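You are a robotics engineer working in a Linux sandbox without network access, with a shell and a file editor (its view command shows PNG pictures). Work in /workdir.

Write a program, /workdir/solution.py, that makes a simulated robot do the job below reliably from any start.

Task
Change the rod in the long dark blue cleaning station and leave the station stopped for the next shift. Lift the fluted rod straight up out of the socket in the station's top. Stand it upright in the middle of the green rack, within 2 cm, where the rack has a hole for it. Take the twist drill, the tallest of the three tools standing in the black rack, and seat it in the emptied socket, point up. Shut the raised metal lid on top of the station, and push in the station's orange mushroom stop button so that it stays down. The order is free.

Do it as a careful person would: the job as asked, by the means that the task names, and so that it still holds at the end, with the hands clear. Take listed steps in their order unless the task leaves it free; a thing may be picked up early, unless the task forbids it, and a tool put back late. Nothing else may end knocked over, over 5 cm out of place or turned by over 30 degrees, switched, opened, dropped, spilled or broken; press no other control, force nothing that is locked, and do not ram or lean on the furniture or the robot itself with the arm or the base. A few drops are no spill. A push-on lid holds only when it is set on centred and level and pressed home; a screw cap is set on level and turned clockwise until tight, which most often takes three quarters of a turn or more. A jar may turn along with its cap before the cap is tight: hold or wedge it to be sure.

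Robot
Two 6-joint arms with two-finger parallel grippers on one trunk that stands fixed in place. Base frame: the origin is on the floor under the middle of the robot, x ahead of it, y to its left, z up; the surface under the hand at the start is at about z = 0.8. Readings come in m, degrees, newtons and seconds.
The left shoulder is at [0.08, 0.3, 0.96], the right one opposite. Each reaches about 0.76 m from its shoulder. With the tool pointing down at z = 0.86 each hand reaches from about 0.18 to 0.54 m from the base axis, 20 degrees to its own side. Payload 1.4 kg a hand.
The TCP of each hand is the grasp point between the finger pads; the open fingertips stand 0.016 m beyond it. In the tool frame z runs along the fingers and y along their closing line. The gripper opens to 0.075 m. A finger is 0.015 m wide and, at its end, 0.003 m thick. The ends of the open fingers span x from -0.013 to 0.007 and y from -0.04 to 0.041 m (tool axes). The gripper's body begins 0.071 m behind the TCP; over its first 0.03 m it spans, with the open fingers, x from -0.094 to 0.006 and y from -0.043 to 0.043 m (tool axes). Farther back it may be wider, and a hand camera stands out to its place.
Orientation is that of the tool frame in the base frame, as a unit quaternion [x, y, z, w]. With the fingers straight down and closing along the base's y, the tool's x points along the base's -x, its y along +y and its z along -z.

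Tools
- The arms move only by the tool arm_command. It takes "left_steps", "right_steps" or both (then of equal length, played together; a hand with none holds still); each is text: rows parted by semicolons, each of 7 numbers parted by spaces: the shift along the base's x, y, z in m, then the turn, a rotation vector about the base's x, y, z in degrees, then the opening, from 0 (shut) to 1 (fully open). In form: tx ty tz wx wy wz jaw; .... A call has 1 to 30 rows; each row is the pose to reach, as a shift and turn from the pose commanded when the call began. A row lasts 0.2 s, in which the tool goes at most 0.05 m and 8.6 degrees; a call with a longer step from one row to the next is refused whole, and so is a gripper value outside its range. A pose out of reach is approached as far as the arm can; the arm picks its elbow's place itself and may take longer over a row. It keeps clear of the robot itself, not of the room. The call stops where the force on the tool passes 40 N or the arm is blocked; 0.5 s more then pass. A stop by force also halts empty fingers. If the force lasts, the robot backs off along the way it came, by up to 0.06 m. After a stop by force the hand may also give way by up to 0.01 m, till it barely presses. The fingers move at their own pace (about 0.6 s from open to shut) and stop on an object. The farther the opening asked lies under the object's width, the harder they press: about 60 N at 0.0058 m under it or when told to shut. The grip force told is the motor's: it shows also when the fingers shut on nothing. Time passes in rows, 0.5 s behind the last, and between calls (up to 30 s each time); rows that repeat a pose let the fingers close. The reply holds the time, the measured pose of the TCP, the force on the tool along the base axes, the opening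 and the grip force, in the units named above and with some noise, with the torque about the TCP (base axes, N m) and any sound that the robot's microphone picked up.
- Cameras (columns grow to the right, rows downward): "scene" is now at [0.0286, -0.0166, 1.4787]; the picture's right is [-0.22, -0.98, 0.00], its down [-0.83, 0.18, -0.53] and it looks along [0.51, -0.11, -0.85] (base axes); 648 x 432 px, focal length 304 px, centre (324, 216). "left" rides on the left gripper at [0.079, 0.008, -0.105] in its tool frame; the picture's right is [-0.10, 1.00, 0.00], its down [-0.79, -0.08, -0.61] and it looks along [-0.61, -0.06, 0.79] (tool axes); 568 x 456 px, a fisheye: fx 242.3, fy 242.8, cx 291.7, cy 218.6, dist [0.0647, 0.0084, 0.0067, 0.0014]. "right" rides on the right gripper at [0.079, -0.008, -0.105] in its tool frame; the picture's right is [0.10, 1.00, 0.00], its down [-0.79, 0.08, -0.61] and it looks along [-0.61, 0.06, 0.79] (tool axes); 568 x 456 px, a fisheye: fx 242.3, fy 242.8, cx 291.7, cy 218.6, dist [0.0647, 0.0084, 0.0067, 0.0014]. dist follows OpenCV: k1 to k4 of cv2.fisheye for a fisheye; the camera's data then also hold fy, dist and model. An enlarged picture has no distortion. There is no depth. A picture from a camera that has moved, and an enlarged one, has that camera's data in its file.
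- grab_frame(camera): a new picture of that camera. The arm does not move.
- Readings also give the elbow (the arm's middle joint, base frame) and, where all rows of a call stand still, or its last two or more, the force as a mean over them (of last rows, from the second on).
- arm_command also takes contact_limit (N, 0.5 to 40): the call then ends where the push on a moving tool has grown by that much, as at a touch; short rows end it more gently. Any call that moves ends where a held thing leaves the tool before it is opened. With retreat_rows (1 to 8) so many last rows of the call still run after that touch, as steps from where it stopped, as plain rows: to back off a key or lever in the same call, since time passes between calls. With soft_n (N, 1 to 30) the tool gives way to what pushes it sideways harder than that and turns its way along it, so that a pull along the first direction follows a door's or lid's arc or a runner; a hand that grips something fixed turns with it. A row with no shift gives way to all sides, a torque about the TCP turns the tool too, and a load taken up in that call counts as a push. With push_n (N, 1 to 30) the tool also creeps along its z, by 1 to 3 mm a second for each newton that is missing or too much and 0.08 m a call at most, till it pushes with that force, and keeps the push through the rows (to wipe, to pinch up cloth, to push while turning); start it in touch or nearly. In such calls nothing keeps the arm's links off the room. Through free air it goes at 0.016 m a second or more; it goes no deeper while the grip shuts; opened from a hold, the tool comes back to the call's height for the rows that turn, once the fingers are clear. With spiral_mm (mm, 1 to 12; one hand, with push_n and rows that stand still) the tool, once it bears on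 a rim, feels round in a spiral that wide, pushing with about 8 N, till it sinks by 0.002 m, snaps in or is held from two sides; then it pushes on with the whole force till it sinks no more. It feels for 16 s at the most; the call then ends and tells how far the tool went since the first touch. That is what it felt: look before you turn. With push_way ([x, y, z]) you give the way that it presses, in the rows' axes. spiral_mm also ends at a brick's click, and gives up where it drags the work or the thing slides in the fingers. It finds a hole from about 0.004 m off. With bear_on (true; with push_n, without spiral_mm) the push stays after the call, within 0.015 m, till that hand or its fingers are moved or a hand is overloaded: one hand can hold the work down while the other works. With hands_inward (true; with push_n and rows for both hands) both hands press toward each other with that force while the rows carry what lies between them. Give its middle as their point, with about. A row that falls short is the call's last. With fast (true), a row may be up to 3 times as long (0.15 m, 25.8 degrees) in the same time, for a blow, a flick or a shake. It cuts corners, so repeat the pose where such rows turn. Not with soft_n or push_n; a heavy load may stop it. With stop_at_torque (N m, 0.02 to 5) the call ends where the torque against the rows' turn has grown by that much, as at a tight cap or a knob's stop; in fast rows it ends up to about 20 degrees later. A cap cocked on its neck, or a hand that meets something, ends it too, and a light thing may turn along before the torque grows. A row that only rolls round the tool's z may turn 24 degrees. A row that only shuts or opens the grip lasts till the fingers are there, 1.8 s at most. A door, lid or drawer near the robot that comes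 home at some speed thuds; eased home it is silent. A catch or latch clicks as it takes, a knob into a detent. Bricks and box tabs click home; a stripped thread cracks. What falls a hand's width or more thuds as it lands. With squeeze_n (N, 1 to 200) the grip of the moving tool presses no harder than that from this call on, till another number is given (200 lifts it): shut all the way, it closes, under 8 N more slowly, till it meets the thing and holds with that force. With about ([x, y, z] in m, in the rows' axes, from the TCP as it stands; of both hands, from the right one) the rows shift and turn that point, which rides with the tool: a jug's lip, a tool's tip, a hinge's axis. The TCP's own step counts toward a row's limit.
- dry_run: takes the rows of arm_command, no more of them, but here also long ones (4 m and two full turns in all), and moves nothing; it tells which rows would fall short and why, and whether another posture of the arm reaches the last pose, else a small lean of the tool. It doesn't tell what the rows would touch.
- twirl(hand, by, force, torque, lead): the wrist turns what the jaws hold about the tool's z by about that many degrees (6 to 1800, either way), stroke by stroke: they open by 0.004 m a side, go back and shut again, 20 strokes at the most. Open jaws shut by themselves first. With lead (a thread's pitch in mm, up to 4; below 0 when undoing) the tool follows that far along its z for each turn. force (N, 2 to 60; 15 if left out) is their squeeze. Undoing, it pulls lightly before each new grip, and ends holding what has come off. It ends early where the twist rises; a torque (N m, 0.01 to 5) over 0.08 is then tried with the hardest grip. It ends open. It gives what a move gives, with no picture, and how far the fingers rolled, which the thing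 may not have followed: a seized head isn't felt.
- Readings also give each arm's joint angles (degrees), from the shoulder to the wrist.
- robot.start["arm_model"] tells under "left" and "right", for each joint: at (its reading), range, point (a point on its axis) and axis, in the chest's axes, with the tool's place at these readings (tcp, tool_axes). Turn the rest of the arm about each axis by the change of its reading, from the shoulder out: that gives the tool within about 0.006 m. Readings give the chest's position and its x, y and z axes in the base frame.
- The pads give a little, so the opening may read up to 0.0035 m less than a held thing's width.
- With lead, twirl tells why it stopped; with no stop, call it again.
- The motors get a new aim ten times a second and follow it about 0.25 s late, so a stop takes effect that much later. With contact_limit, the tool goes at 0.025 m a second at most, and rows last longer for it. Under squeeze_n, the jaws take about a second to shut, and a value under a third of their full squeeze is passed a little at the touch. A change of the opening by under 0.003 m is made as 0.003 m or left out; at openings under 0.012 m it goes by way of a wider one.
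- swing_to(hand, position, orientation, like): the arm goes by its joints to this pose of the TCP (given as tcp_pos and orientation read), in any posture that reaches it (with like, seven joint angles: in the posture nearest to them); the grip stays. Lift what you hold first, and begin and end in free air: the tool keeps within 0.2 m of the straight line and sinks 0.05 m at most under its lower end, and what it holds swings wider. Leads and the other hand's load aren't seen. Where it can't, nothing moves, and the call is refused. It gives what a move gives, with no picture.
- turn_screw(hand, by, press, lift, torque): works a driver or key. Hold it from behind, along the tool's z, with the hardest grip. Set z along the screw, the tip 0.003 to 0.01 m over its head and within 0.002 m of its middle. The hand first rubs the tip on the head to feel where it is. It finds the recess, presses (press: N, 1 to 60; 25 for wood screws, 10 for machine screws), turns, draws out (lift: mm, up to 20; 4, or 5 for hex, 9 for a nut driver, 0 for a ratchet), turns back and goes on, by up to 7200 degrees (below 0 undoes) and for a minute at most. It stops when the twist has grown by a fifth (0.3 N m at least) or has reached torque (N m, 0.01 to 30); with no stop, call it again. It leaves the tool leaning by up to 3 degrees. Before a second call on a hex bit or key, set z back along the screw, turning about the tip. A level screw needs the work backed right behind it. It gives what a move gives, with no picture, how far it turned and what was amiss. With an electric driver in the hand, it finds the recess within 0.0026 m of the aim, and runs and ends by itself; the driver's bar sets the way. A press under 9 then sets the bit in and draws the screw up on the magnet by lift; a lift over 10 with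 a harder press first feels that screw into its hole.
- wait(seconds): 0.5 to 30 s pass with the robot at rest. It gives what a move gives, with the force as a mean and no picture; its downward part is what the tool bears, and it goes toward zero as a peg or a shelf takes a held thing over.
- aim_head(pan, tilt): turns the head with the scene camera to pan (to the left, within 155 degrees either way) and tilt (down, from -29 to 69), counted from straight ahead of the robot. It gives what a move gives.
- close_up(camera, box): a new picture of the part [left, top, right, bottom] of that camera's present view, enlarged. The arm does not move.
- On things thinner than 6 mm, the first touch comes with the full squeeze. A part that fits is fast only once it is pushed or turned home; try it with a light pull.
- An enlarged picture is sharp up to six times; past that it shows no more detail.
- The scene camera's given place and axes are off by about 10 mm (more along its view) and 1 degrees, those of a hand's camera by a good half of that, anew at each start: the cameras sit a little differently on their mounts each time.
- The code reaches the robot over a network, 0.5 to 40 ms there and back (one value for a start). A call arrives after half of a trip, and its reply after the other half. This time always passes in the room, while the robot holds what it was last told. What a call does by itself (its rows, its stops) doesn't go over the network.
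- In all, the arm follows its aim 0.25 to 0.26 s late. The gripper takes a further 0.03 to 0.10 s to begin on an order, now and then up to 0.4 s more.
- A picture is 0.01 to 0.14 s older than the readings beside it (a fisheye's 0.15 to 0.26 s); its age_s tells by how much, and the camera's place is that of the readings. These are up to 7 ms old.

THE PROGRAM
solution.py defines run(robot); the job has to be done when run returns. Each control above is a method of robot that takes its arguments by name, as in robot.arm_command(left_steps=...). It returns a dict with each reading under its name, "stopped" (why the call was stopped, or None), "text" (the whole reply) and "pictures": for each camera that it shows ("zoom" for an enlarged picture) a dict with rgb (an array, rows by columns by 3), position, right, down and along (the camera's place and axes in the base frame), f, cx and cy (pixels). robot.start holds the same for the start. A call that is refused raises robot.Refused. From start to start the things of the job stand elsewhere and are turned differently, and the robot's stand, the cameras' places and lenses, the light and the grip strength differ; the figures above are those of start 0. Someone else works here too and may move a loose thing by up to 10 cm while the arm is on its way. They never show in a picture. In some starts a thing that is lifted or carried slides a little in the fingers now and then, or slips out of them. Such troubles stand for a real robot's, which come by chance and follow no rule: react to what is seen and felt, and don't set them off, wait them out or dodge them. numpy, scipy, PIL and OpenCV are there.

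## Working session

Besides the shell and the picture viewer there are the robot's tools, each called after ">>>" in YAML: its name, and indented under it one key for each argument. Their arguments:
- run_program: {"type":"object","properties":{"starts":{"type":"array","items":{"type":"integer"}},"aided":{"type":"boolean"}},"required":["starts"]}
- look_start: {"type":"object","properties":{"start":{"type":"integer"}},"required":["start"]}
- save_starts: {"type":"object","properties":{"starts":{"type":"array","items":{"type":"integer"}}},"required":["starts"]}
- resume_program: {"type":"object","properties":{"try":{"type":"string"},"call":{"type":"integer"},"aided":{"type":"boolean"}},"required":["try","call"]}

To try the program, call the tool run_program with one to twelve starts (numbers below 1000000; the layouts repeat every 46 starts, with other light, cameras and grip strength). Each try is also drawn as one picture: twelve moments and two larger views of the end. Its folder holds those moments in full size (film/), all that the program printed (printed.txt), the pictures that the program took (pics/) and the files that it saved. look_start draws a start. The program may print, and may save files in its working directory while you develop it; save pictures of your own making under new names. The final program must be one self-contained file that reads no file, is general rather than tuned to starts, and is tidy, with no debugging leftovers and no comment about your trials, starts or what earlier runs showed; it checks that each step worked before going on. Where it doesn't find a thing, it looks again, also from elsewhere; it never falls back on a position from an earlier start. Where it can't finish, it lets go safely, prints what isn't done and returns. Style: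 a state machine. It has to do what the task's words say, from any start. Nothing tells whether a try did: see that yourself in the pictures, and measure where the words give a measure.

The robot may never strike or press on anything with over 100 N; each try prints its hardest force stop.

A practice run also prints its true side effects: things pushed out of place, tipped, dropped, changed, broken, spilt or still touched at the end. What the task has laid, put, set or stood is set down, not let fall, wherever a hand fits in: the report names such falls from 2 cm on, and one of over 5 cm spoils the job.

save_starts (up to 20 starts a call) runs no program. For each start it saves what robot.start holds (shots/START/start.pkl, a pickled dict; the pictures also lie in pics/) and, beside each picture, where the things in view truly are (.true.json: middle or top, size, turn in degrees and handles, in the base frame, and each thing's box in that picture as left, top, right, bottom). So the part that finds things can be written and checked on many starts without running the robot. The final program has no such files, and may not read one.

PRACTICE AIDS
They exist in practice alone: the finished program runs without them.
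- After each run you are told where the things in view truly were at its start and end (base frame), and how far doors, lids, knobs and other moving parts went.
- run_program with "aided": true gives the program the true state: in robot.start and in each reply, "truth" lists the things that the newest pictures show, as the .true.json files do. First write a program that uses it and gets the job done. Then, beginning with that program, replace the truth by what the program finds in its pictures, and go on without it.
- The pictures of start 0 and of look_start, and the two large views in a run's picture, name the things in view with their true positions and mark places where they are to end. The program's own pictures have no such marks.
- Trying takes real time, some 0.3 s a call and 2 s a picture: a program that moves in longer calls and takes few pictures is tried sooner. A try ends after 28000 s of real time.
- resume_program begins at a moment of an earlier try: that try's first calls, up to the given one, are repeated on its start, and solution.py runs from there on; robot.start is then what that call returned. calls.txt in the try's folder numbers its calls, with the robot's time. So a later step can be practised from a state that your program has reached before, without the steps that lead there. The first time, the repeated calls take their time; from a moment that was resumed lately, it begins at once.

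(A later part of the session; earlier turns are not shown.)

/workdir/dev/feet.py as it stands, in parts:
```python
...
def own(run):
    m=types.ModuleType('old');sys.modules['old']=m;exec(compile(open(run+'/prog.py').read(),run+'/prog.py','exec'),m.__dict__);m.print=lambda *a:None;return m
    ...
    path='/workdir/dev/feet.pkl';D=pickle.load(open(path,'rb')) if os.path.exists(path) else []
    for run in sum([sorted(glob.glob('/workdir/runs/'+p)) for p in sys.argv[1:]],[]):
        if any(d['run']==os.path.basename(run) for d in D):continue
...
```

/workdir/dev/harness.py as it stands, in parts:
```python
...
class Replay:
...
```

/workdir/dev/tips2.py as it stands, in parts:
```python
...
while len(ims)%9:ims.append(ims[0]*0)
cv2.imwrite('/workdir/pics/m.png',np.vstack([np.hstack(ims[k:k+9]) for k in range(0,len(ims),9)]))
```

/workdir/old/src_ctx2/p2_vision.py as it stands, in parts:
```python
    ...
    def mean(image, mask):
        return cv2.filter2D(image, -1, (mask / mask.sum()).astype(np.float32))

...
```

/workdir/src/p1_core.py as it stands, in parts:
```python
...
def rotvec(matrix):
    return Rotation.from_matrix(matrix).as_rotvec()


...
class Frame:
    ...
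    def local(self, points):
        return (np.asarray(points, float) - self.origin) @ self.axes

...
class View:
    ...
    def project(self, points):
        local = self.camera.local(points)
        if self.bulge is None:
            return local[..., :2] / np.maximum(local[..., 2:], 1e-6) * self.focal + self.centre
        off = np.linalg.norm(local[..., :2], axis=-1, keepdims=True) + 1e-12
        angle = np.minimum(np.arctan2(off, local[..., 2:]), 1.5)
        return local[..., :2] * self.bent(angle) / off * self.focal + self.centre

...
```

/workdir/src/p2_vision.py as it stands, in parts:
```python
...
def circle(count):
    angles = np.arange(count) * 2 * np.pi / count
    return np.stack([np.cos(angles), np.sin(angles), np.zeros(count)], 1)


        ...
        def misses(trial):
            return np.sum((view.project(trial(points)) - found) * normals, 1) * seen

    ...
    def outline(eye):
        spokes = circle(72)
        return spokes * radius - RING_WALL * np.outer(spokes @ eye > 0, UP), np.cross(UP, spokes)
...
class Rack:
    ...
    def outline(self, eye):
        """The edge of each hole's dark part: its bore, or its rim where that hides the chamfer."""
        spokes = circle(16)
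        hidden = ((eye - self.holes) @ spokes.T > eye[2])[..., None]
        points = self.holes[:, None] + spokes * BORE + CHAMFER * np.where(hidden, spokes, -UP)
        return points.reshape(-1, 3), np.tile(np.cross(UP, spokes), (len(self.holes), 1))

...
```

>>> run_program:
  starts: [4,9,11,14,15,16,17,18,19,21,23,24]
  aided: true

```text
start 4: the program ran to its end; ended at 219 s after 161 calls; force stops 1, the hardest at 40 N; side effects: none; picture: runs/026_start4/film.png
truly, at the start (base frame, m): fluted ball-nose rod middle [0.742, 0.261, 0.906], turned 0.0 degrees; finished rod rack middle [0.4, 0.257, 0.817], turned 96.0 degrees; carbide drill middle [0.371, 0.081, 0.852], turned 141.0 degrees; station rod socket top [0.742, 0.261, 0.856], turned 0.0 degrees; demagnetiser lid middle [0.764, 0.21, 0.946], turned to 105.0 degrees (shut 0.0, open 105.0); station emergency stop middle [0.696, -0.137, 0.899], slid to 0.0 (shut 0.0, open 0.006); short end mill middle [0.434, 0.299, 0.844], turned 96.0 degrees; green rod tray middle [0.456, 0.42, 0.808], turned 0.0 degrees; short end mill middle [0.333, 0.119, 0.844], turned 47.0 degrees; incoming rod rack middle [0.371, 0.1, 0.817], turned 0.0 degrees; carbide rod blank middle [0.535, -0.158, 0.809], turned -90.0 degrees; short end mill middle [0.409, 0.081, 0.844], turned -125.0 degrees; grey rod tray middle [0.535, -0.12, 0.808], turned 0.0 degrees; thick end mill middle [0.456, 0.548, 0.81], turned -90.0 degrees; red rod tray middle [0.456, 0.56, 0.808], turned 0.0 degrees; packing tube middle [0.5, -0.665, 0.85], turned 0.0 degrees
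truly, at the end (base frame, m): fluted ball-nose rod middle [0.399, 0.257, 0.858], turned -4.0 degrees; finished rod rack middle [0.4, 0.257, 0.817], turned 96.0 degrees; carbide drill middle [0.742, 0.261, 0.901], turned 102.0 degrees; station rod socket top [0.742, 0.261, 0.856], turned 0.0 degrees; demagnetiser lid middle [0.764, 0.127, 0.874], turned to -0.0 degrees (shut 0.0, open 105.0); station emergency stop middle [0.696, -0.137, 0.893], slid to 0.006 (shut 0.0, open 0.006); tube cap middle [0.5, -0.665, 0.901], turned 0.0 degrees; thick end mill middle [0.456, 0.548, 0.81], turned -90.0 degrees; red rod tray middle [0.456, 0.56, 0.808], turned 0.0 degrees; packing tube middle [0.5, -0.665, 0.85], turned 0.0 degrees; green rod tray middle [0.456, 0.42, 0.808], turned 0.0 degrees
truly, parts that move: demagnetiser lid turns from 0 (shut) to 105 (open) degrees: 105 at the start, -0 to 105 on the way, -0 at the end; station emergency stop slides from 0 (shut) to 6 (open) mm: 0 at the start, 0 to 6 on the way, 6 at the end; gauge lifting lever slides from 0 (shut) to 22 (open) mm: -0 at the start, -0 to -0 on the way, -0 at the end; station power selector turns from 0 (shut) to 60 (open) degrees: 60 at the start, 60 to 60 on the way, 60 at the end; blow button slides from 0 (shut) to 4 (open) mm: -0 at the start, -0 to -0 on the way, -0 at the end; demag button slides from 0 (shut) to 4 (open) mm: -0 at the start, -0 to -0 on the way, -0 at the end; reset button slides from 0 (shut) to 4 (open) mm: -0 at the start, -0 to -0 on the way, -0 at the end; stop button slides from 0 (shut) to 4 (open) mm: -0 at the start, -0 to -0 on the way, -0 at the end

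start 9: the program ran to its end; ended at 230 s after 172 calls; force stops 0; side effects: none; picture: runs/026_start9/film.png
truly, at the start (base frame, m): fluted ball-nose rod middle [0.742, 0.211, 0.906], turned 0.0 degrees; finished rod rack middle [0.377, 0.27, 0.817], turned 25.0 degrees; carbide drill middle [0.45, -0.042, 0.852], turned 141.0 degrees; station rod socket top [0.742, 0.211, 0.856], turned 0.0 degrees; demagnetiser lid middle [0.764, 0.16, 0.946], turned to 105.0 degrees (shut 0.0, open 105.0); station emergency stop middle [0.696, -0.187, 0.899], slid to 0.0 (shut 0.0, open 0.006); short end mill middle [0.427, 0.251, 0.844], turned 25.0 degrees; green rod tray middle [0.535, 0.297, 0.808], turned 0.0 degrees; carbide rod blank middle [0.535, -0.208, 0.809], turned -90.0 degrees; grey rod tray middle [0.535, -0.17, 0.808], turned 0.0 degrees; thick end mill middle [0.535, 0.425, 0.81], turned -90.0 degrees; red rod tray middle [0.535, 0.437, 0.808], turned 0.0 degrees; short end mill middle [0.488, -0.042, 0.844], turned -125.0 degrees; incoming rod rack middle [0.45, -0.023, 0.817], turned 0.0 degrees; short end mill middle [0.412, -0.004, 0.844], turned 47.0 degrees; blow button middle [0.761, -0.222, 0.882], slid to -0.0 (shut 0.0, open 0.004)
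truly, at the end (base frame, m): fluted ball-nose rod middle [0.376, 0.27, 0.858], turned 23.0 degrees; finished rod rack middle [0.377, 0.27, 0.817], turned 25.0 degrees; carbide drill middle [0.742, 0.211, 0.901], turned -133.0 degrees; station rod socket top [0.742, 0.211, 0.856], turned 0.0 degrees; demagnetiser lid middle [0.764, 0.077, 0.874], turned to -0.0 degrees (shut 0.0, open 105.0); station emergency stop middle [0.696, -0.187, 0.893], slid to 0.006 (shut 0.0, open 0.006); tube cap middle [0.5, -0.715, 0.901], turned 0.0 degrees
truly, parts that move: demagnetiser lid turns from 0 (shut) to 105 (open) degrees: 105 at the start, -0 to 105 on the way, -0 at the end; station emergency stop slides from 0 (shut) to 6 (open) mm: 0 at the start, 0 to 6 on the way, 6 at the end; blow button slides from 0 (shut) to 4 (open) mm: -0 at the start, -0 to -0 on the way, -0 at the end; gauge lifting lever slides from 0 (shut) to 22 (open) mm: -0 at the start, -0 to -0 on the way, -0 at the end; station power selector turns from 0 (shut) to 60 (open) degrees: 60 at the start, 60 to 60 on the way, 60 at the end; stop button slides from 0 (shut) to 4 (open) mm: -0 at the start, -0 to -0 on the way, -0 at the end; demag button slides from 0 (shut) to 4 (open) mm: -0 at the start, -0 to -0 on the way, -0 at the end; reset button slides from 0 (shut) to 4 (open) mm: -0 at the start, -0 to -0 on the way, -0 at the end
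press_button: a part of the station is not where it was expected
press_button: a part of the station is not where it was expected

start 11: the program ran to its end; ended at 226 s after 163 calls; force stops 0; side effects: none; picture: runs/026_start11/film.png
truly, at the start (base frame, m): fluted ball-nose rod middle [0.742, 0.061, 0.906], turned 0.0 degrees; finished rod rack middle [0.349, 0.056, 0.817], turned -98.0 degrees; carbide drill middle [0.45, -0.184, 0.852], turned 141.0 degrees; station rod socket top [0.742, 0.061, 0.856], turned 0.0 degrees; demagnetiser lid middle [0.764, 0.01, 0.946], turned to 105.0 degrees (shut 0.0, open 105.0); station emergency stop middle [0.696, -0.337, 0.899], slid to 0.0 (shut 0.0, open 0.006); short end mill middle [0.488, -0.184, 0.844], turned -125.0 degrees; incoming rod rack middle [0.45, -0.165, 0.817], turned 0.0 degrees; short end mill middle [0.412, -0.146, 0.844], turned 47.0 degrees; grey rod tray middle [0.535, -0.32, 0.808], turned 0.0 degrees; thick end mill middle [0.535, 0.283, 0.81], turned -90.0 degrees; red rod tray middle [0.535, 0.295, 0.808], turned 0.0 degrees; carbide rod blank middle [0.535, -0.358, 0.809], turned -90.0 degrees; green rod tray middle [0.535, 0.155, 0.808], turned 0.0 degrees; short end mill middle [0.306, 0.024, 0.844], turned -98.0 degrees
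truly, at the end (base frame, m): fluted ball-nose rod middle [0.349, 0.056, 0.858], turned -21.0 degrees; finished rod rack middle [0.349, 0.056, 0.817], turned -98.0 degrees; carbide drill middle [0.599, 0.001, 0.805], turned -150.0 degrees; station rod socket top [0.742, 0.061, 0.856], turned 0.0 degrees; demagnetiser lid middle [0.764, -0.073, 0.874], turned to -0.0 degrees (shut 0.0, open 105.0); station emergency stop middle [0.696, -0.337, 0.893], slid to 0.006 (shut 0.0, open 0.006)
truly, parts that move: demagnetiser lid turns from 0 (shut) to 105 (open) degrees: 105 at the start, -0 to 105 on the way, -0 at the end; station emergency stop slides from 0 (shut) to 6 (open) mm: 0 at the start, 0 to 6 on the way, 6 at the end; station power selector turns from 0 (shut) to 60 (open) degrees: 60 at the start, 60 to 60 on the way, 60 at the end; gauge lifting lever slides from 0 (shut) to 22 (open) mm: -0 at the start, -0 to -0 on the way, -0 at the end; blow button slides from 0 (shut) to 4 (open) mm: -0 at the start, -0 to -0 on the way, -0 at the end; stop button slides from 0 (shut) to 4 (open) mm: -0 at the start, -0 to -0 on the way, -0 at the end; demag button slides from 0 (shut) to 4 (open) mm: -0 at the start, -0 to -0 on the way, -0 at the end; reset button slides from 0 (shut) to 4 (open) mm: -0 at the start, -0 to -0 on the way, -0 at the end
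inspect: no tool in the black rack is plainly the tallest
set_piece: the socket is out of reach with this grasp
set_piece: the socket is out of reach with this grasp
put_back: the left arm was stopped: stopped in row 7 (left hand): the held thing left the tool; the commanded pose is now the measured one
The drill does not stand in the socket.
Not done: the drill is not in the socket.

start 14: the program ran to its end; ended at 219 s after 166 calls; force stops 0; side effects: none; picture: runs/026_start14/film.png
truly, at the start (base frame, m): fluted ball-nose rod middle [0.742, 0.161, 0.906], turned 0.0 degrees; finished rod rack middle [0.411, 0.106, 0.817], turned 73.0 degrees; carbide drill middle [0.45, -0.091, 0.852], turned 141.0 degrees; station rod socket top [0.742, 0.161, 0.856], turned 0.0 degrees; demagnetiser lid middle [0.764, 0.11, 0.946], turned to 105.0 degrees (shut 0.0, open 105.0); station emergency stop middle [0.696, -0.237, 0.899], slid to 0.0 (shut 0.0, open 0.006); carbide rod blank middle [0.535, -0.258, 0.809], turned -90.0 degrees; green rod tray middle [0.535, 0.248, 0.808], turned 0.0 degrees; thick end mill middle [0.535, 0.376, 0.81], turned -90.0 degrees; red rod tray middle [0.535, 0.388, 0.808], turned 0.0 degrees; grey rod tray middle [0.535, -0.22, 0.808], turned 0.0 degrees; short end mill middle [0.458, 0.131, 0.844], turned 73.0 degrees; short end mill middle [0.488, -0.091, 0.844], turned -125.0 degrees; incoming rod rack middle [0.45, -0.072, 0.817], turned 0.0 degrees; short end mill middle [0.412, -0.053, 0.844], turned 47.0 degrees; stop button middle [0.757, -0.211, 0.882], slid to -0.0 (shut 0.0, open 0.004)
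truly, at the end (base frame, m): fluted ball-nose rod middle [0.411, 0.107, 0.858], turned -19.0 degrees; finished rod rack middle [0.411, 0.106, 0.817], turned 73.0 degrees; carbide drill middle [0.742, 0.161, 0.901], turned -133.0 degrees; station rod socket top [0.742, 0.161, 0.856], turned 0.0 degrees; demagnetiser lid middle [0.764, 0.027, 0.874], turned to -0.0 degrees (shut 0.0, open 105.0); station emergency stop middle [0.696, -0.237, 0.893], slid to 0.006 (shut 0.0, open 0.006)
truly, parts that move: demagnetiser lid turns from 0 (shut) to 105 (open) degrees: 105 at the start, -0 to 105 on the way, -0 at the end; station emergency stop slides from 0 (shut) to 6 (open) mm: 0 at the start, 0 to 6 on the way, 6 at the end; stop button slides from 0 (shut) to 4 (open) mm: -0 at the start, -0 to -0 on the way, -0 at the end; station power selector turns from 0 (shut) to 60 (open) degrees: 60 at the start, 60 to 60 on the way, 60 at the end; gauge lifting lever slides from 0 (shut) to 22 (open) mm: -0 at the start, -0 to -0 on the way, -0 at the end; blow button slides from 0 (shut) to 4 (open) mm: -0 at the start, -0 to -0 on the way, -0 at the end; demag button slides from 0 (shut) to 4 (open) mm: -0 at the start, -0 to -0 on the way, -0 at the end; reset button slides from 0 (shut) to 4 (open) mm: -0 at the start, -0 to -0 on the way, -0 at the end

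start 15: the program ran to its end; ended at 224 s after 175 calls; force stops 1, the hardest at 40 N; side effects: none; picture: runs/026_start15/film.png
truly, at the start (base frame, m): fluted ball-nose rod middle [0.742, 0.061, 0.906], turned 0.0 degrees; finished rod rack middle [0.37, 0.223, 0.817], turned 93.0 degrees; carbide drill middle [0.45, -0.044, 0.852], turned 141.0 degrees; station rod socket top [0.742, 0.061, 0.856], turned 0.0 degrees; demagnetiser lid middle [0.764, 0.01, 0.946], turned to 105.0 degrees (shut 0.0, open 105.0); station emergency stop middle [0.696, -0.337, 0.899], slid to 0.0 (shut 0.0, open 0.006); short end mill middle [0.406, 0.263, 0.844], turned 93.0 degrees; grey rod tray middle [0.535, -0.32, 0.808], turned 0.0 degrees; carbide rod blank middle [0.535, -0.358, 0.809], turned -90.0 degrees; green rod tray middle [0.535, 0.295, 0.808], turned 0.0 degrees; thick end mill middle [0.535, 0.423, 0.81], turned -90.0 degrees; red rod tray middle [0.535, 0.435, 0.808], turned 0.0 degrees; short end mill middle [0.488, -0.044, 0.844], turned -125.0 degrees; incoming rod rack middle [0.45, -0.025, 0.817], turned 0.0 degrees; short end mill middle [0.412, -0.006, 0.844], turned 47.0 degrees
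truly, at the end (base frame, m): fluted ball-nose rod middle [0.369, 0.224, 0.858], turned -29.0 degrees; finished rod rack middle [0.37, 0.223, 0.817], turned 93.0 degrees; carbide drill middle [0.743, 0.061, 0.901], turned 90.0 degrees; station rod socket top [0.742, 0.061, 0.856], turned 0.0 degrees; demagnetiser lid middle [0.764, -0.073, 0.874], turned to -0.0 degrees (shut 0.0, open 105.0); station emergency stop middle [0.696, -0.337, 0.893], slid to 0.006 (shut 0.0, open 0.006)
truly, parts that move: demagnetiser lid turns from 0 (shut) to 105 (open) degrees: 105 at the start, -0 to 105 on the way, -0 at the end; station emergency stop slides from 0 (shut) to 6 (open) mm: 0 at the start, 0 to 6 on the way, 6 at the end; station power selector turns from 0 (shut) to 60 (open) degrees: 60 at the start, 60 to 60 on the way, 60 at the end; gauge lifting lever slides from 0 (shut) to 22 (open) mm: -0 at the start, -0 to -0 on the way, -0 at the end; blow button slides from 0 (shut) to 4 (open) mm: -0 at the start, -0 to -0 on the way, -0 at the end; stop button slides from 0 (shut) to 4 (open) mm: -0 at the start, -0 to -0 on the way, -0 at the end; demag button slides from 0 (shut) to 4 (open) mm: -0 at the start, -0 to -0 on the way, -0 at the end; reset button slides from 0 (shut) to 4 (open) mm: -0 at the start, -0 to -0 on the way, -0 at the end

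start 16: the program ran to its end; ended at 331 s after 248 calls; force stops 1, the hardest at 40 N; side effects: none; picture: runs/026_start16/film.png
truly, at the start (base frame, m): fluted ball-nose rod middle [0.742, 0.061, 0.906], turned 0.0 degrees; finished rod rack middle [0.26, 0.119, 0.817], turned -156.0 degrees; carbide drill middle [0.362, -0.119, 0.852], turned 141.0 degrees; station rod socket top [0.742, 0.061, 0.856], turned 0.0 degrees; demagnetiser lid middle [0.764, 0.01, 0.946], turned to 105.0 degrees (shut 0.0, open 105.0); station emergency stop middle [0.696, -0.337, 0.899], slid to 0.0 (shut 0.0, open 0.006); thick end mill middle [0.447, 0.348, 0.81], turned -90.0 degrees; red rod tray middle [0.447, 0.36, 0.808], turned 0.0 degrees; green rod tray middle [0.447, 0.22, 0.808], turned 0.0 degrees; grey rod tray middle [0.535, -0.32, 0.808], turned 0.0 degrees; carbide rod blank middle [0.535, -0.358, 0.809], turned -90.0 degrees; short end mill middle [0.4, -0.119, 0.844], turned -125.0 degrees; incoming rod rack middle [0.362, -0.1, 0.817], turned 0.0 degrees; short end mill middle [0.324, -0.081, 0.844], turned 47.0 degrees; short end mill middle [0.21, 0.138, 0.844], turned -156.0 degrees
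truly, at the end (base frame, m): fluted ball-nose rod middle [0.26, 0.119, 0.858], turned -76.0 degrees; finished rod rack middle [0.26, 0.119, 0.817], turned -156.0 degrees; carbide drill middle [0.742, 0.061, 0.901], turned -144.0 degrees; station rod socket top [0.742, 0.061, 0.856], turned 0.0 degrees; demagnetiser lid middle [0.764, -0.073, 0.874], turned to -0.0 degrees (shut 0.0, open 105.0); station emergency stop middle [0.696, -0.337, 0.893], slid to 0.006 (shut 0.0, open 0.006)
truly, parts that move: demagnetiser lid turns from 0 (shut) to 105 (open) degrees: 105 at the start, -0 to 105 on the way, -0 at the end; station emergency stop slides from 0 (shut) to 6 (open) mm: 0 at the start, 0 to 6 on the way, 6 at the end; station power selector turns from 0 (shut) to 60 (open) degrees: 60 at the start, 60 to 60 on the way, 60 at the end; gauge lifting lever slides from 0 (shut) to 22 (open) mm: -0 at the start, -0 to -0 on the way, -0 at the end; blow button slides from 0 (shut) to 4 (open) mm: -0 at the start, -0 to -0 on the way, -0 at the end; stop button slides from 0 (shut) to 4 (open) mm: -0 at the start, -0 to -0 on the way, -0 at the end; demag button slides from 0 (shut) to 4 (open) mm: -0 at the start, -0 to -0 on the way, -0 at the end; reset button slides from 0 (shut) to 4 (open) mm: -0 at the start, -0 to -0 on the way, -0 at the end
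set_piece: the green rack was lost from view
set_piece: the green rack was lost from view

start 17: the program ran to its end; ended at 376 s after 269 calls; force stops 0; side effects: none; picture: runs/026_start17/film.png
truly, at the start (base frame, m): fluted ball-nose rod middle [0.742, 0.061, 0.906], turned 0.0 degrees; finished rod rack middle [0.379, 0.089, 0.817], turned 91.0 degrees; carbide drill middle [0.336, -0.119, 0.852], turned 141.0 degrees; station rod socket top [0.742, 0.061, 0.856], turned 0.0 degrees; demagnetiser lid middle [0.764, 0.01, 0.946], turned to 105.0 degrees (shut 0.0, open 105.0); station emergency stop middle [0.696, -0.337, 0.899], slid to 0.0 (shut 0.0, open 0.006); thick end mill middle [0.421, 0.348, 0.81], turned -90.0 degrees; red rod tray middle [0.421, 0.36, 0.808], turned 0.0 degrees; green rod tray middle [0.421, 0.22, 0.808], turned 0.0 degrees; grey rod tray middle [0.535, -0.32, 0.808], turned 0.0 degrees; carbide rod blank middle [0.535, -0.358, 0.809], turned -90.0 degrees; short end mill middle [0.416, 0.128, 0.844], turned 91.0 degrees; short end mill middle [0.374, -0.119, 0.844], turned -125.0 degrees; incoming rod rack middle [0.336, -0.1, 0.817], turned 0.0 degrees; short end mill middle [0.298, -0.081, 0.844], turned 47.0 degrees
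truly, at the end (base frame, m): fluted ball-nose rod middle [0.379, 0.09, 0.858], turned -14.0 degrees; finished rod rack middle [0.379, 0.089, 0.817], turned 91.0 degrees; carbide drill middle [0.293, -0.115, 0.839], turned 85.0 degrees; station rod socket top [0.742, 0.061, 0.856], turned 0.0 degrees; demagnetiser lid middle [0.764, -0.073, 0.874], turned to -0.0 degrees (shut 0.0, open 105.0); station emergency stop middle [0.696, -0.337, 0.893], slid to 0.006 (shut 0.0, open 0.006); red rod tray middle [0.421, 0.36, 0.808], turned 0.0 degrees; thick end mill middle [0.421, 0.348, 0.81], turned -90.0 degrees
truly, parts that move: demagnetiser lid turns from 0 (shut) to 105 (open) degrees: 105 at the start, -0 to 105 on the way, -0 at the end; station emergency stop slides from 0 (shut) to 6 (open) mm: 0 at the start, 0 to 6 on the way, 6 at the end; stop button slides from 0 (shut) to 4 (open) mm: -0 at the start, -0 to -0 on the way, -0 at the end; demag button slides from 0 (shut) to 4 (open) mm: -0 at the start, -0 to -0 on the way, -0 at the end; station power selector turns from 0 (shut) to 60 (open) degrees: 60 at the start, 60 to 60 on the way, 60 at the end; gauge lifting lever slides from 0 (shut) to 22 (open) mm: -0 at the start, -0 to -0 on the way, -0 at the end; blow button slides from 0 (shut) to 4 (open) mm: -0 at the start, -0 to -0 on the way, -0 at the end; reset button slides from 0 (shut) to 4 (open) mm: -0 at the start, -0 to -0 on the way, -0 at the end
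take_piece: the left arm was stopped: stopped in row 4 (left hand): the held thing left the tool; the commanded pose is now the measured one
take_piece: the fingers missed the drill
take_piece: the fingers missed the drill
take_piece: the fingers missed the drill
take_piece: the fingers missed the drill
take_piece: the fingers missed the drill
take_piece: the fingers missed the drill
The drill does not stand in the black rack.
Not done: the drill is not in the socket.

start 18: the program ran to its end; ended at 239 s after 183 calls; force stops 0; side effects: none; picture: runs/026_start18/film.png
truly, at the start (base frame, m): fluted ball-nose rod middle [0.742, 0.061, 0.906], turned 0.0 degrees; finished rod rack middle [0.29, 0.156, 0.817], turned -167.0 degrees; carbide drill middle [0.382, -0.119, 0.852], turned 141.0 degrees; station rod socket top [0.742, 0.061, 0.856], turned 0.0 degrees; demagnetiser lid middle [0.764, 0.01, 0.946], turned to 105.0 degrees (shut 0.0, open 105.0); station emergency stop middle [0.696, -0.337, 0.899], slid to 0.0 (shut 0.0, open 0.006); thick end mill middle [0.467, 0.348, 0.81], turned -90.0 degrees; red rod tray middle [0.467, 0.36, 0.808], turned 0.0 degrees; green rod tray middle [0.467, 0.22, 0.808], turned 0.0 degrees; grey rod tray middle [0.535, -0.32, 0.808], turned 0.0 degrees; carbide rod blank middle [0.535, -0.358, 0.809], turned -90.0 degrees; short end mill middle [0.42, -0.119, 0.844], turned -125.0 degrees; short end mill middle [0.244, 0.184, 0.844], turned -167.0 degrees; incoming rod rack middle [0.382, -0.1, 0.817], turned 0.0 degrees; short end mill middle [0.344, -0.081, 0.844], turned 47.0 degrees
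truly, at the end (base frame, m): fluted ball-nose rod middle [0.29, 0.156, 0.858], turned -78.0 degrees; finished rod rack middle [0.29, 0.156, 0.817], turned -167.0 degrees; carbide drill middle [0.742, 0.061, 0.901], turned -143.0 degrees; station rod socket top [0.742, 0.061, 0.856], turned 0.0 degrees; demagnetiser lid middle [0.764, -0.073, 0.874], turned to -0.0 degrees (shut 0.0, open 105.0); station emergency stop middle [0.696, -0.337, 0.899], slid to 0.0 (shut 0.0, open 0.006); short end mill middle [0.244, 0.184, 0.844], turned -167.0 degrees
truly, parts that move: demagnetiser lid turns from 0 (shut) to 105 (open) degrees: 105 at the start, -0 to 105 on the way, -0 at the end; station emergency stop slides from 0 (shut) to 6 (open) mm: 0 at the start, 0 to 0 on the way, 0 at the end; station power selector turns from 0 (shut) to 60 (open) degrees: 60 at the start, 60 to 60 on the way, 60 at the end; gauge lifting lever slides from 0 (shut) to 22 (open) mm: -0 at the start, -0 to -0 on the way, -0 at the end; blow button slides from 0 (shut) to 4 (open) mm: -0 at the start, -0 to -0 on the way, -0 at the end; stop button slides from 0 (shut) to 4 (open) mm: -0 at the start, -0 to -0 on the way, -0 at the end; demag button slides from 0 (shut) to 4 (open) mm: -0 at the start, -0 to -0 on the way, -0 at the end; reset button slides from 0 (shut) to 4 (open) mm: -0 at the start, -0 to -0 on the way, -0 at the end
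press_button: a part of the station is not where it was expected
press_button: a part of the station is not where it was expected
press_button: a part of the station is not where it was expected
press_button: a part of the station is not where it was expected
Not done: the stop button is not pressed.

start 19: the program ran to its end; ended at 249 s after 199 calls; force stops 0; side effects: none; picture: runs/026_start19/film.png
truly, at the start (base frame, m): fluted ball-nose rod middle [0.742, 0.161, 0.906], turned 0.0 degrees; finished rod rack middle [0.368, 0.171, 0.817], turned 151.0 degrees; carbide drill middle [0.45, -0.054, 0.852], turned 141.0 degrees; station rod socket top [0.742, 0.161, 0.856], turned 0.0 degrees; demagnetiser lid middle [0.764, 0.11, 0.946], turned to 105.0 degrees (shut 0.0, open 105.0); station emergency stop middle [0.696, -0.237, 0.899], slid to 0.0 (shut 0.0, open 0.006); short end mill middle [0.353, 0.223, 0.844], turned 151.0 degrees; green rod tray middle [0.535, 0.285, 0.808], turned 0.0 degrees; carbide rod blank middle [0.535, -0.258, 0.809], turned -90.0 degrees; grey rod tray middle [0.535, -0.22, 0.808], turned 0.0 degrees; thick end mill middle [0.535, 0.413, 0.81], turned -90.0 degrees; red rod tray middle [0.535, 0.425, 0.808], turned 0.0 degrees; short end mill middle [0.488, -0.054, 0.844], turned -125.0 degrees; incoming rod rack middle [0.45, -0.035, 0.817], turned 0.0 degrees; short end mill middle [0.412, -0.016, 0.844], turned 47.0 degrees
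truly, at the end (base frame, m): fluted ball-nose rod middle [0.368, 0.171, 0.858], turned -12.0 degrees; finished rod rack middle [0.368, 0.171, 0.817], turned 151.0 degrees; carbide drill middle [0.742, 0.161, 0.901], turned -136.0 degrees; station rod socket top [0.742, 0.161, 0.856], turned 0.0 degrees; demagnetiser lid middle [0.764, 0.027, 0.874], turned to -0.0 degrees (shut 0.0, open 105.0); station emergency stop middle [0.696, -0.237, 0.893], slid to 0.006 (shut 0.0, open 0.006); tube cap middle [0.5, -0.765, 0.901], turned 0.0 degrees
truly, parts that move: demagnetiser lid turns from 0 (shut) to 105 (open) degrees: 105 at the start, -0 to 105 on the way, -0 at the end; station emergency stop slides from 0 (shut) to 6 (open) mm: 0 at the start, 0 to 6 on the way, 6 at the end; station power selector turns from 0 (shut) to 60 (open) degrees: 60 at the start, 60 to 60 on the way, 60 at the end; gauge lifting lever slides from 0 (shut) to 22 (open) mm: -0 at the start, -0 to -0 on the way, -0 at the end; blow button slides from 0 (shut) to 4 (open) mm: -0 at the start, -0 to -0 on the way, -0 at the end; demag button slides from 0 (shut) to 4 (open) mm: -0 at the start, -0 to -0 on the way, -0 at the end; reset button slides from 0 (shut) to 4 (open) mm: -0 at the start, -0 to -0 on the way, -0 at the end; stop button slides from 0 (shut) to 4 (open) mm: -0 at the start, -0 to -0 on the way, -0 at the end

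start 21: the program ran to its end; ended at 247 s after 189 calls; force stops 0; side effects: none; picture: runs/026_start21/film.png
truly, at the start (base frame, m): fluted ball-nose rod middle [0.742, 0.261, 0.906], turned 0.0 degrees; finished rod rack middle [0.455, 0.275, 0.817], turned -93.0 degrees; carbide drill middle [0.351, 0.081, 0.852], turned 141.0 degrees; station rod socket top [0.742, 0.261, 0.856], turned 0.0 degrees; demagnetiser lid middle [0.764, 0.21, 0.946], turned to 105.0 degrees (shut 0.0, open 105.0); station emergency stop middle [0.696, -0.137, 0.899], slid to 0.0 (shut 0.0, open 0.006); short end mill middle [0.415, 0.239, 0.844], turned -93.0 degrees; green rod tray middle [0.436, 0.42, 0.808], turned 0.0 degrees; short end mill middle [0.313, 0.119, 0.844], turned 47.0 degrees; carbide rod blank middle [0.535, -0.158, 0.809], turned -90.0 degrees; incoming rod rack middle [0.351, 0.1, 0.817], turned 0.0 degrees; short end mill middle [0.389, 0.081, 0.844], turned -125.0 degrees; grey rod tray middle [0.535, -0.12, 0.808], turned 0.0 degrees; thick end mill middle [0.436, 0.548, 0.81], turned -90.0 degrees; red rod tray middle [0.436, 0.56, 0.808], turned 0.0 degrees; gauge lifting lever middle [0.675, -0.56, 0.876], slid to -0.0 (shut 0.0, open 0.022)
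truly, at the end (base frame, m): fluted ball-nose rod middle [0.454, 0.275, 0.858], turned 0.0 degrees; finished rod rack middle [0.455, 0.275, 0.817], turned -93.0 degrees; carbide drill middle [0.742, 0.261, 0.901], turned -125.0 degrees; station rod socket top [0.742, 0.261, 0.856], turned 0.0 degrees; demagnetiser lid middle [0.764, 0.127, 0.874], turned to -0.0 degrees (shut 0.0, open 105.0); station emergency stop middle [0.696, -0.137, 0.893], slid to 0.006 (shut 0.0, open 0.006); tube cap middle [0.5, -0.665, 0.901], turned 0.0 degrees; thick end mill middle [0.436, 0.548, 0.81], turned -90.0 degrees; red rod tray middle [0.436, 0.56, 0.808], turned 0.0 degrees; packing tube middle [0.5, -0.665, 0.85], turned 0.0 degrees; green rod tray middle [0.436, 0.42, 0.808], turned 0.0 degrees
truly, parts that move: demagnetiser lid turns from 0 (shut) to 105 (open) degrees: 105 at the start, -0 to 105 on the way, -0 at the end; station emergency stop slides from 0 (shut) to 6 (open) mm: 0 at the start, 0 to 6 on the way, 6 at the end; gauge lifting lever slides from 0 (shut) to 22 (open) mm: -0 at the start, -0 to -0 on the way, -0 at the end; station power selector turns from 0 (shut) to 60 (open) degrees: 60 at the start, 60 to 60 on the way, 60 at the end; blow button slides from 0 (shut) to 4 (open) mm: -0 at the start, -0 to -0 on the way, -0 at the end; demag button slides from 0 (shut) to 4 (open) mm: -0 at the start, -0 to -0 on the way, -0 at the end; reset button slides from 0 (shut) to 4 (open) mm: -0 at the start, -0 to -0 on the way, -0 at the end; stop button slides from 0 (shut) to 4 (open) mm: -0 at the start, -0 to -0 on the way, -0 at the end

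start 23: the program ran to its end; ended at 426 s after 366 calls; force stops 0; side effects: task rod tipped; task rod was dropped, not set down; picture: runs/026_start23/film.png
truly, at the start (base frame, m): fluted ball-nose rod middle [0.742, 0.211, 0.906], turned 0.0 degrees; finished rod rack middle [0.326, 0.225, 0.817], turned -104.0 degrees; carbide drill middle [0.287, 0.031, 0.852], turned 141.0 degrees; station rod socket top [0.742, 0.211, 0.856], turned 0.0 degrees; demagnetiser lid middle [0.764, 0.16, 0.946], turned to 105.0 degrees (shut 0.0, open 105.0); station emergency stop middle [0.696, -0.187, 0.899], slid to 0.0 (shut 0.0, open 0.006); green rod tray middle [0.372, 0.37, 0.808], turned 0.0 degrees; short end mill middle [0.28, 0.197, 0.844], turned -104.0 degrees; carbide rod blank middle [0.535, -0.208, 0.809], turned -90.0 degrees; grey rod tray middle [0.535, -0.17, 0.808], turned 0.0 degrees; thick end mill middle [0.372, 0.498, 0.81], turned -90.0 degrees; red rod tray middle [0.372, 0.51, 0.808], turned 0.0 degrees; short end mill middle [0.249, 0.069, 0.844], turned 47.0 degrees; short end mill middle [0.325, 0.031, 0.844], turned -125.0 degrees; incoming rod rack middle [0.287, 0.05, 0.817], turned 0.0 degrees; blow button middle [0.761, -0.222, 0.882], slid to -0.0 (shut 0.0, open 0.004)
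truly, at the end (base frame, m): fluted ball-nose rod middle [0.816, 0.292, 0.879], turned -107.0 degrees; finished rod rack middle [0.326, 0.225, 0.817], turned -104.0 degrees; carbide drill middle [0.708, 0.219, 0.879], turned -88.0 degrees; station rod socket top [0.742, 0.211, 0.856], turned 0.0 degrees; demagnetiser lid middle [0.764, 0.077, 0.874], turned to -0.0 degrees (shut 0.0, open 105.0); station emergency stop middle [0.696, -0.187, 0.893], slid to 0.006 (shut 0.0, open 0.006); thick end mill middle [0.372, 0.498, 0.81], turned -90.0 degrees; red rod tray middle [0.372, 0.51, 0.808], turned 0.0 degrees; green rod tray middle [0.372, 0.37, 0.808], turned 0.0 degrees; tube cap middle [0.5, -0.715, 0.901], turned 0.0 degrees; packing tube middle [0.5, -0.715, 0.85], turned 0.0 degrees
truly, parts that move: demagnetiser lid turns from 0 (shut) to 105 (open) degrees: 105 at the start, -0 to 105 on the way, -0 at the end; station emergency stop slides from 0 (shut) to 6 (open) mm: 0 at the start, 0 to 6 on the way, 6 at the end; blow button slides from 0 (shut) to 4 (open) mm: -0 at the start, -0 to -0 on the way, -0 at the end; gauge lifting lever slides from 0 (shut) to 22 (open) mm: -0 at the start, -0 to -0 on the way, -0 at the end; station power selector turns from 0 (shut) to 60 (open) degrees: 60 at the start, 60 to 60 on the way, 60 at the end; demag button slides from 0 (shut) to 4 (open) mm: -0 at the start, -0 to -0 on the way, -0 at the end; reset button slides from 0 (shut) to 4 (open) mm: -0 at the start, -0 to -0 on the way, -0 at the end; stop button slides from 0 (shut) to 4 (open) mm: -0 at the start, -0 to -0 on the way, -0 at the end
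take_piece: the left arm was stopped: stopped in row 4 (left hand): the held thing left the tool; the commanded pose is now the measured one
The rod does not stand in the socket.
set_piece: the hole of the socket was not found
set_piece: the drill does not go down in the socket
put_back: the drill does not go down in the black rack
set_piece: the drill does not go down in the socket
The drill does not stand in the socket.
Not done: the rod is not in the green rack.
Not done: the drill is not in the socket.

start 24: the program ran to its end; ended at 225 s after 170 calls; force stops 0; side effects: none; picture: runs/026_start24/film.png
truly, at the start (base frame, m): fluted ball-nose rod middle [0.742, 0.211, 0.906], turned 0.0 degrees; finished rod rack middle [0.42, 0.292, 0.817], turned 90.0 degrees; carbide drill middle [0.45, 0.089, 0.852], turned 141.0 degrees; station rod socket top [0.742, 0.211, 0.856], turned 0.0 degrees; demagnetiser lid middle [0.764, 0.16, 0.946], turned to 105.0 degrees (shut 0.0, open 105.0); station emergency stop middle [0.696, -0.187, 0.899], slid to 0.0 (shut 0.0, open 0.006); short end mill middle [0.458, 0.33, 0.844], turned 90.0 degrees; short end mill middle [0.412, 0.127, 0.844], turned 47.0 degrees; carbide rod blank middle [0.535, -0.208, 0.809], turned -90.0 degrees; green rod tray middle [0.535, 0.428, 0.808], turned 0.0 degrees; grey rod tray middle [0.535, -0.17, 0.808], turned 0.0 degrees; incoming rod rack middle [0.45, 0.108, 0.817], turned 0.0 degrees; short end mill middle [0.488, 0.089, 0.844], turned -125.0 degrees; thick end mill middle [0.535, 0.556, 0.81], turned -90.0 degrees; red rod tray middle [0.535, 0.568, 0.808], turned 0.0 degrees; gauge lifting lever middle [0.675, -0.61, 0.876], slid to -0.0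 (shut 0.0, open 0.022)
truly, at the end (base frame, m): fluted ball-nose rod middle [0.42, 0.292, 0.858], turned 7.0 degrees; finished rod rack middle [0.42, 0.292, 0.817], turned 90.0 degrees; carbide drill middle [0.742, 0.211, 0.901], turned -125.0 degrees; station rod socket top [0.742, 0.211, 0.856], turned 0.0 degrees; demagnetiser lid middle [0.764, 0.077, 0.874], turned to -0.0 degrees (shut 0.0, open 105.0); station emergency stop middle [0.696, -0.187, 0.893], slid to 0.006 (shut 0.0, open 0.006); tube cap middle [0.5, -0.715, 0.901], turned 0.0 degrees
truly, parts that move: demagnetiser lid turns from 0 (shut) to 105 (open) degrees: 105 at the start, -0 to 105 on the way, -0 at the end; station emergency stop slides from 0 (shut) to 6 (open) mm: 0 at the start, 0 to 6 on the way, 6 at the end; gauge lifting lever slides from 0 (shut) to 22 (open) mm: -0 at the start, -0 to -0 on the way, -0 at the end; station power selector turns from 0 (shut) to 60 (open) degrees: 60 at the start, 60 to 60 on the way, 60 at the end; blow button slides from 0 (shut) to 4 (open) mm: -0 at the start, -0 to -0 on the way, -0 at the end; stop button slides from 0 (shut) to 4 (open) mm: -0 at the start, -0 to -0 on the way, -0 at the end; demag button slides from 0 (shut) to 4 (open) mm: -0 at the start, -0 to -0 on the way, -0 at the end; reset button slides from 0 (shut) to 4 (open) mm: -0 at the start, -0 to -0 on the way, -0 at the end
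```

```bash
cd /workdir; sed -n 1,30p runs/026_start18/dbg.txt | cut -c1-150; sed -n 1,24p runs/026_start9/dbg.txt | cut -c1-150; sed -n 29,45p runs/026_start18/calls.txt | tr '\n' ';'
```

```text
0 DBG state next_part
0 DBG state begin
16 DBG state next_part
16 DBG state survey
18 DBG disc 0.82 0.79
23 DBG holes [16 16  4 16 15 16 16 16 14] [ 1.9  0.5 -1.6]
28 DBG holes [15 16  7 16 16  4 16 15 16  7 16 16] [-0.1  0.6  2.5]
28 DBG state next_part
28 DBG state press_button
32 DBG disc 0.14 0.54
32 DBG disc 0.38 0.16
34 DBG disc 0.04 0.53
34 DBG disc 0.24 0.17
36 DBG disc 0.07 0.55
36 press_button: a part of the station is not where it was expected
36 DBG state press_button
39 DBG disc 0.24 0.52
39 DBG disc 0.42 0.17
41 DBG disc 0.21 0.51
41 DBG disc 0.25 0.17
43 DBG disc 0.22 0.55
43 press_button: a part of the station is not where it was expected
43 DBG state press_button
46 DBG disc 0.01 0.53
46 DBG disc 0.28 0.16
48 DBG disc 0.06 0.52
48 DBG disc 0.31 0.17
50 DBG disc 0.01 0.56
50 press_button: a part of the station is not where it was expected
50 DBG state press_button
0 DBG state next_part
0 DBG state begin
16 DBG state next_part
16 DBG state survey
18 DBG disc 0.81 0.64
23 DBG holes [16 16 16 16 16 16  7 16 16] [-0.8 -0.   2.3]
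28 DBG holes [16 16  8 16 16  5 11 16 16  4 16 16] [ 0.1 -0.1  0.5]
28 DBG state next_part
28 DBG state press_button
32 DBG disc 0.08 0.65
34 DBG disc 0.06 0.65
34 DBG disc 0.03 0.19
36 DBG disc 0.24 0.57
36 DBG disc 0.07 0.19
36 press_button: a part of the station is not where it was expected
36 DBG state press_button
39 DBG disc 0.12 0.66
39 DBG disc 0.06 0.19
41 DBG disc 0.08 0.65
41 DBG disc 0.08 0.2
43 DBG disc 0.1 0.59
43 DBG disc 0.08 0.18
43 press_button: a part of the station is not where it was expected
43 DBG state press_button
29 30.7 s arm_command;30 35.2 s arm_command;31 38.0 s arm_command;32 38.0 s close_up;33 39.8 s arm_command;34 39.9 s close_up;35 41.7 s arm_command;36 41.7 s close_up;37 43.5 s arm_command;38 44.9 s arm_command;39 44.9 s close_up;40 46.8 s arm_command;41 46.8 s close_up;42 48.7 s arm_command;43 48.7 s close_up;44 50.5 s arm_command;45 51.9 s arm_command;
```

```bash
cd /workdir/dev; cat > hk.py <<'E'
# replays a run with its own program, calling hook(module, replay) first
from feet import *
class Done(BaseException):pass
def replay(run,hook,quiet=True):
    run='/workdir/runs/'+run;m=own(run);r=Replay(run);jobs=[]
    J0=m.Job.__init__
    def init(s,robot):J0(s,robot);m.job=s
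    m.Job.__init__=init
    if not quiet:m.print=lambda *a:print(r.i,*a)
    hook(m,r)
    try:m.run(r)
    except Done:pass
    except End as e:print('END',e)
    return m,r
def bgr(v):return np.ascontiguousarray(v.rgb[...,::-1].astype(np.uint8))
def dots(im,px,c=(0,0,255),r=1):
    for p in np.reshape(px,(-1,2)):
        if np.abs(p).max()<5000:cv2.circle(im,tuple(np.round(p*16).astype(int)),int(r*16),c,-1,cv2.LINE_AA,4)
    return im
def sheet(ims,cols,w=400,path='/workdir/pics/m.png'):
    ims=[cv2.resize(i,None,fx=w/i.shape[1],fy=w/i.shape[1],interpolation=cv2.INTER_AREA) for i in ims];H=max(i.shape[0] for i in ims)
    s=np.zeros((H*((len(ims)+cols-1)//cols),w*cols,3),np.uint8)
    for k,i in enumerate(ims):s[k//cols*H:k//cols*H+i.shape[0],k%cols*w:k%cols*w+i.shape[1]]=i
    cv2.imwrite(path,s)
E
cat > b1.py <<'E'
from hk import *
ims=[]
def hook(m,r):
    of=m.fit_outline
    def ff(view,frame,outline,*a):
        out=of(view,frame,outline,*a)
        if 31<r.i<35:
            im=bgr(view);pts=outline(np.array([0,0,1.]))[0]
            dots(im,view.project(frame(pts)),(0,0,255),1.5);dots(im,view.project(out[0](pts)),(0,255,0),1.5);ims.append(im)
            print(r.i,frame.origin,out[0].origin,view.camera.origin,m.job.button.origin,[a.mount for a in m.job.arms])
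        if r.i>33:raise Done()
        return out
    m.fit_outline=ff
replay('026_start18',hook);replay('026_start9',hook)
sheet(ims,3,500)
E
python3 b1.py
```

```text
32 [ 0.6719 -0.3403  0.8745] [ 0.6667 -0.343   0.8735] [ 0.4213 -0.3655  1.0141] [ 0.662  -0.3321  0.8745] [array([-0.0067, -0.0107,  0.0077]), array([-0.0058, -0.0021,  0.0003])]
32 [ 0.7472 -0.3173  0.8745] [ 0.7444 -0.3229  0.8637] [ 0.4213 -0.3655  1.0141] [ 0.662  -0.3321  0.8745] [array([-0.0067, -0.0107,  0.0077]), array([-0.0058, -0.0021,  0.0003])]
34 [ 0.672  -0.3343  0.8745] [ 0.6751 -0.3408  0.867 ] [ 0.4267 -0.2952  0.9944] [ 0.662  -0.3321  0.8745] [array([-0.0067, -0.0107,  0.0077]), array([-0.0058, -0.0021,  0.0003])]
32 [ 0.698  -0.1839  0.8745] [ 0.668  -0.2062  0.893 ] [ 0.533  -0.2734  1.0096] [ 0.7388 -0.2004  0.8745] [array([ 0.0026, -0.0003, -0.0017]), array([-0.0161, -0.0006,  0.0226])]
34 [ 0.692  -0.1838  0.8745] [ 0.6962 -0.177   0.8684] [ 0.5222 -0.205   0.9897] [ 0.7388 -0.2004  0.8745] [array([ 0.0026, -0.0003, -0.0017]), array([-0.0161, -0.0006,  0.0226])]
```

View /workdir/pics/m.png

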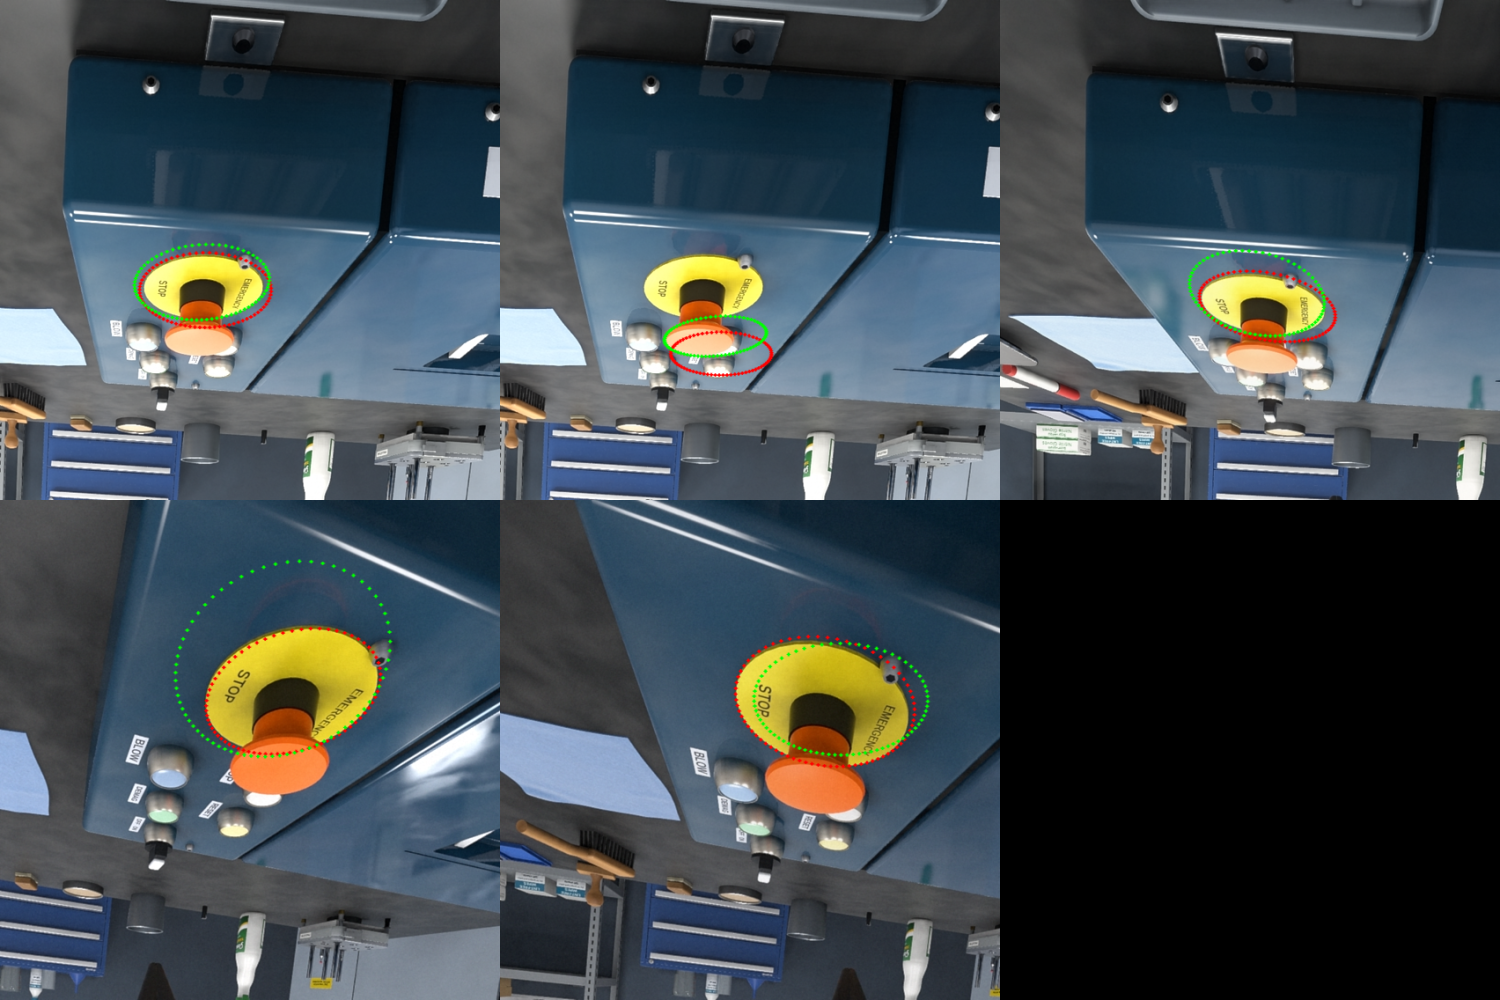

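```bash
cd /workdir/dev; cat > b2.py <<'E'
from hk import *
ims=[]
def hook(m,r):
    os_=m.settle
    def ss(frame,misses,spread,scale,guess=None):
        out=os_(frame,misses,spread,scale,guess)
        if r.i==32:print(' guess',frame.local(guess.origin)*1000,np.degrees(m.rotvec(frame.axes.T@guess.axes)),'->',frame.local(out.origin)*1000,np.degrees(m.rotvec(frame.axes.T@out.axes)),(misses(guess)!=0).sum(),np.abs(misses(out)).mean())
        if r.i>32:raise Done()
        return out
    m.settle=ss
    of=m.fit_outline
    def ff(view,frame,outline,*a):
        if r.i==32:print(view.focal,view.size,frame.axes)
        return of(view,frame,outline,*a)
    m.fit_outline=ff
replay('026_start18',hook);replay('026_start9',hook)
E
python3 b2.py
```

```text
[499.3 499.3] [568 568] [[ 0.9999  0.0133  0.    ]
 [-0.0133  0.9999  0.    ]
 [ 0.      0.      1.    ]]
 guess [ 23.5982   1.3025 -14.6772] [0. 0. 0.] -> [ 9.1277 -0.1377 -7.4395] [-1.0695  2.0619 20.4368] 59 0.12319468059298308
 guess [ 9.1277 -0.1377 -7.4395] [-1.0695  2.0619 20.4368] -> [-1.5916 -1.1869 -3.4081] [-1.4898 -0.1242  0.2705] 11 0.01620560487828968
 guess [-1.5916 -1.1869 -3.4081] [-1.4898 -0.1242  0.2705] -> [-5.185  -2.8131 -1.0163] [-2.7815  1.0312 -0.2058] 10 0.023779493050520913
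[499.3 499.3] [568 568] [[ 0.9999  0.0133  0.    ]
 [-0.0133  0.9999  0.    ]
 [ 0.      0.      1.    ]]
 guess [ 22.5002  -4.2031 -21.2845] [0. 0. 0.] -> [-23.1612  -6.1588  -1.7302] [-5.4779  3.7074  0.6658] 32 0.17949522492901357
 guess [-23.1612  -6.1588  -1.7302] [-5.4779  3.7074  0.6658] -> [-18.5896  -6.2052  -3.6167] [-5.0623  4.3292  0.4507] 33 0.24617460131726934
 guess [-18.5896  -6.2052  -3.6167] [-5.0623  4.3292  0.4507] -> [ -2.7272  -5.621  -10.7864] [-4.9466  3.5159 -0.8344] 34 0.2623034309404815
[442.5 442.5] [568 568] [[ 0.9999  0.0133  0.    ]
 [-0.0133  0.9999  0.    ]
 [ 0.      0.      1.    ]]
 guess [ 1.4753  0.107  -1.7383] [0. 0. 0.] -> [-15.8922  -9.5553  12.3911] [ 1.2194  1.0813 26.8505] 59 0.2093949234089954
 guess [-15.8922  -9.5553  12.3911] [ 1.2194  1.0813 26.8505] -> [-17.4765 -11.2719   7.9026] [  0.7414 -11.5375   4.8805] 4 0.002549572880153547
 guess [-17.4765 -11.2719   7.9026] [  0.7414 -11.5375   4.8805] -> [-29.726  -22.7367  18.5203] [ 6.1377 -5.5602  6.0349] 9 0.08098293555737765
```

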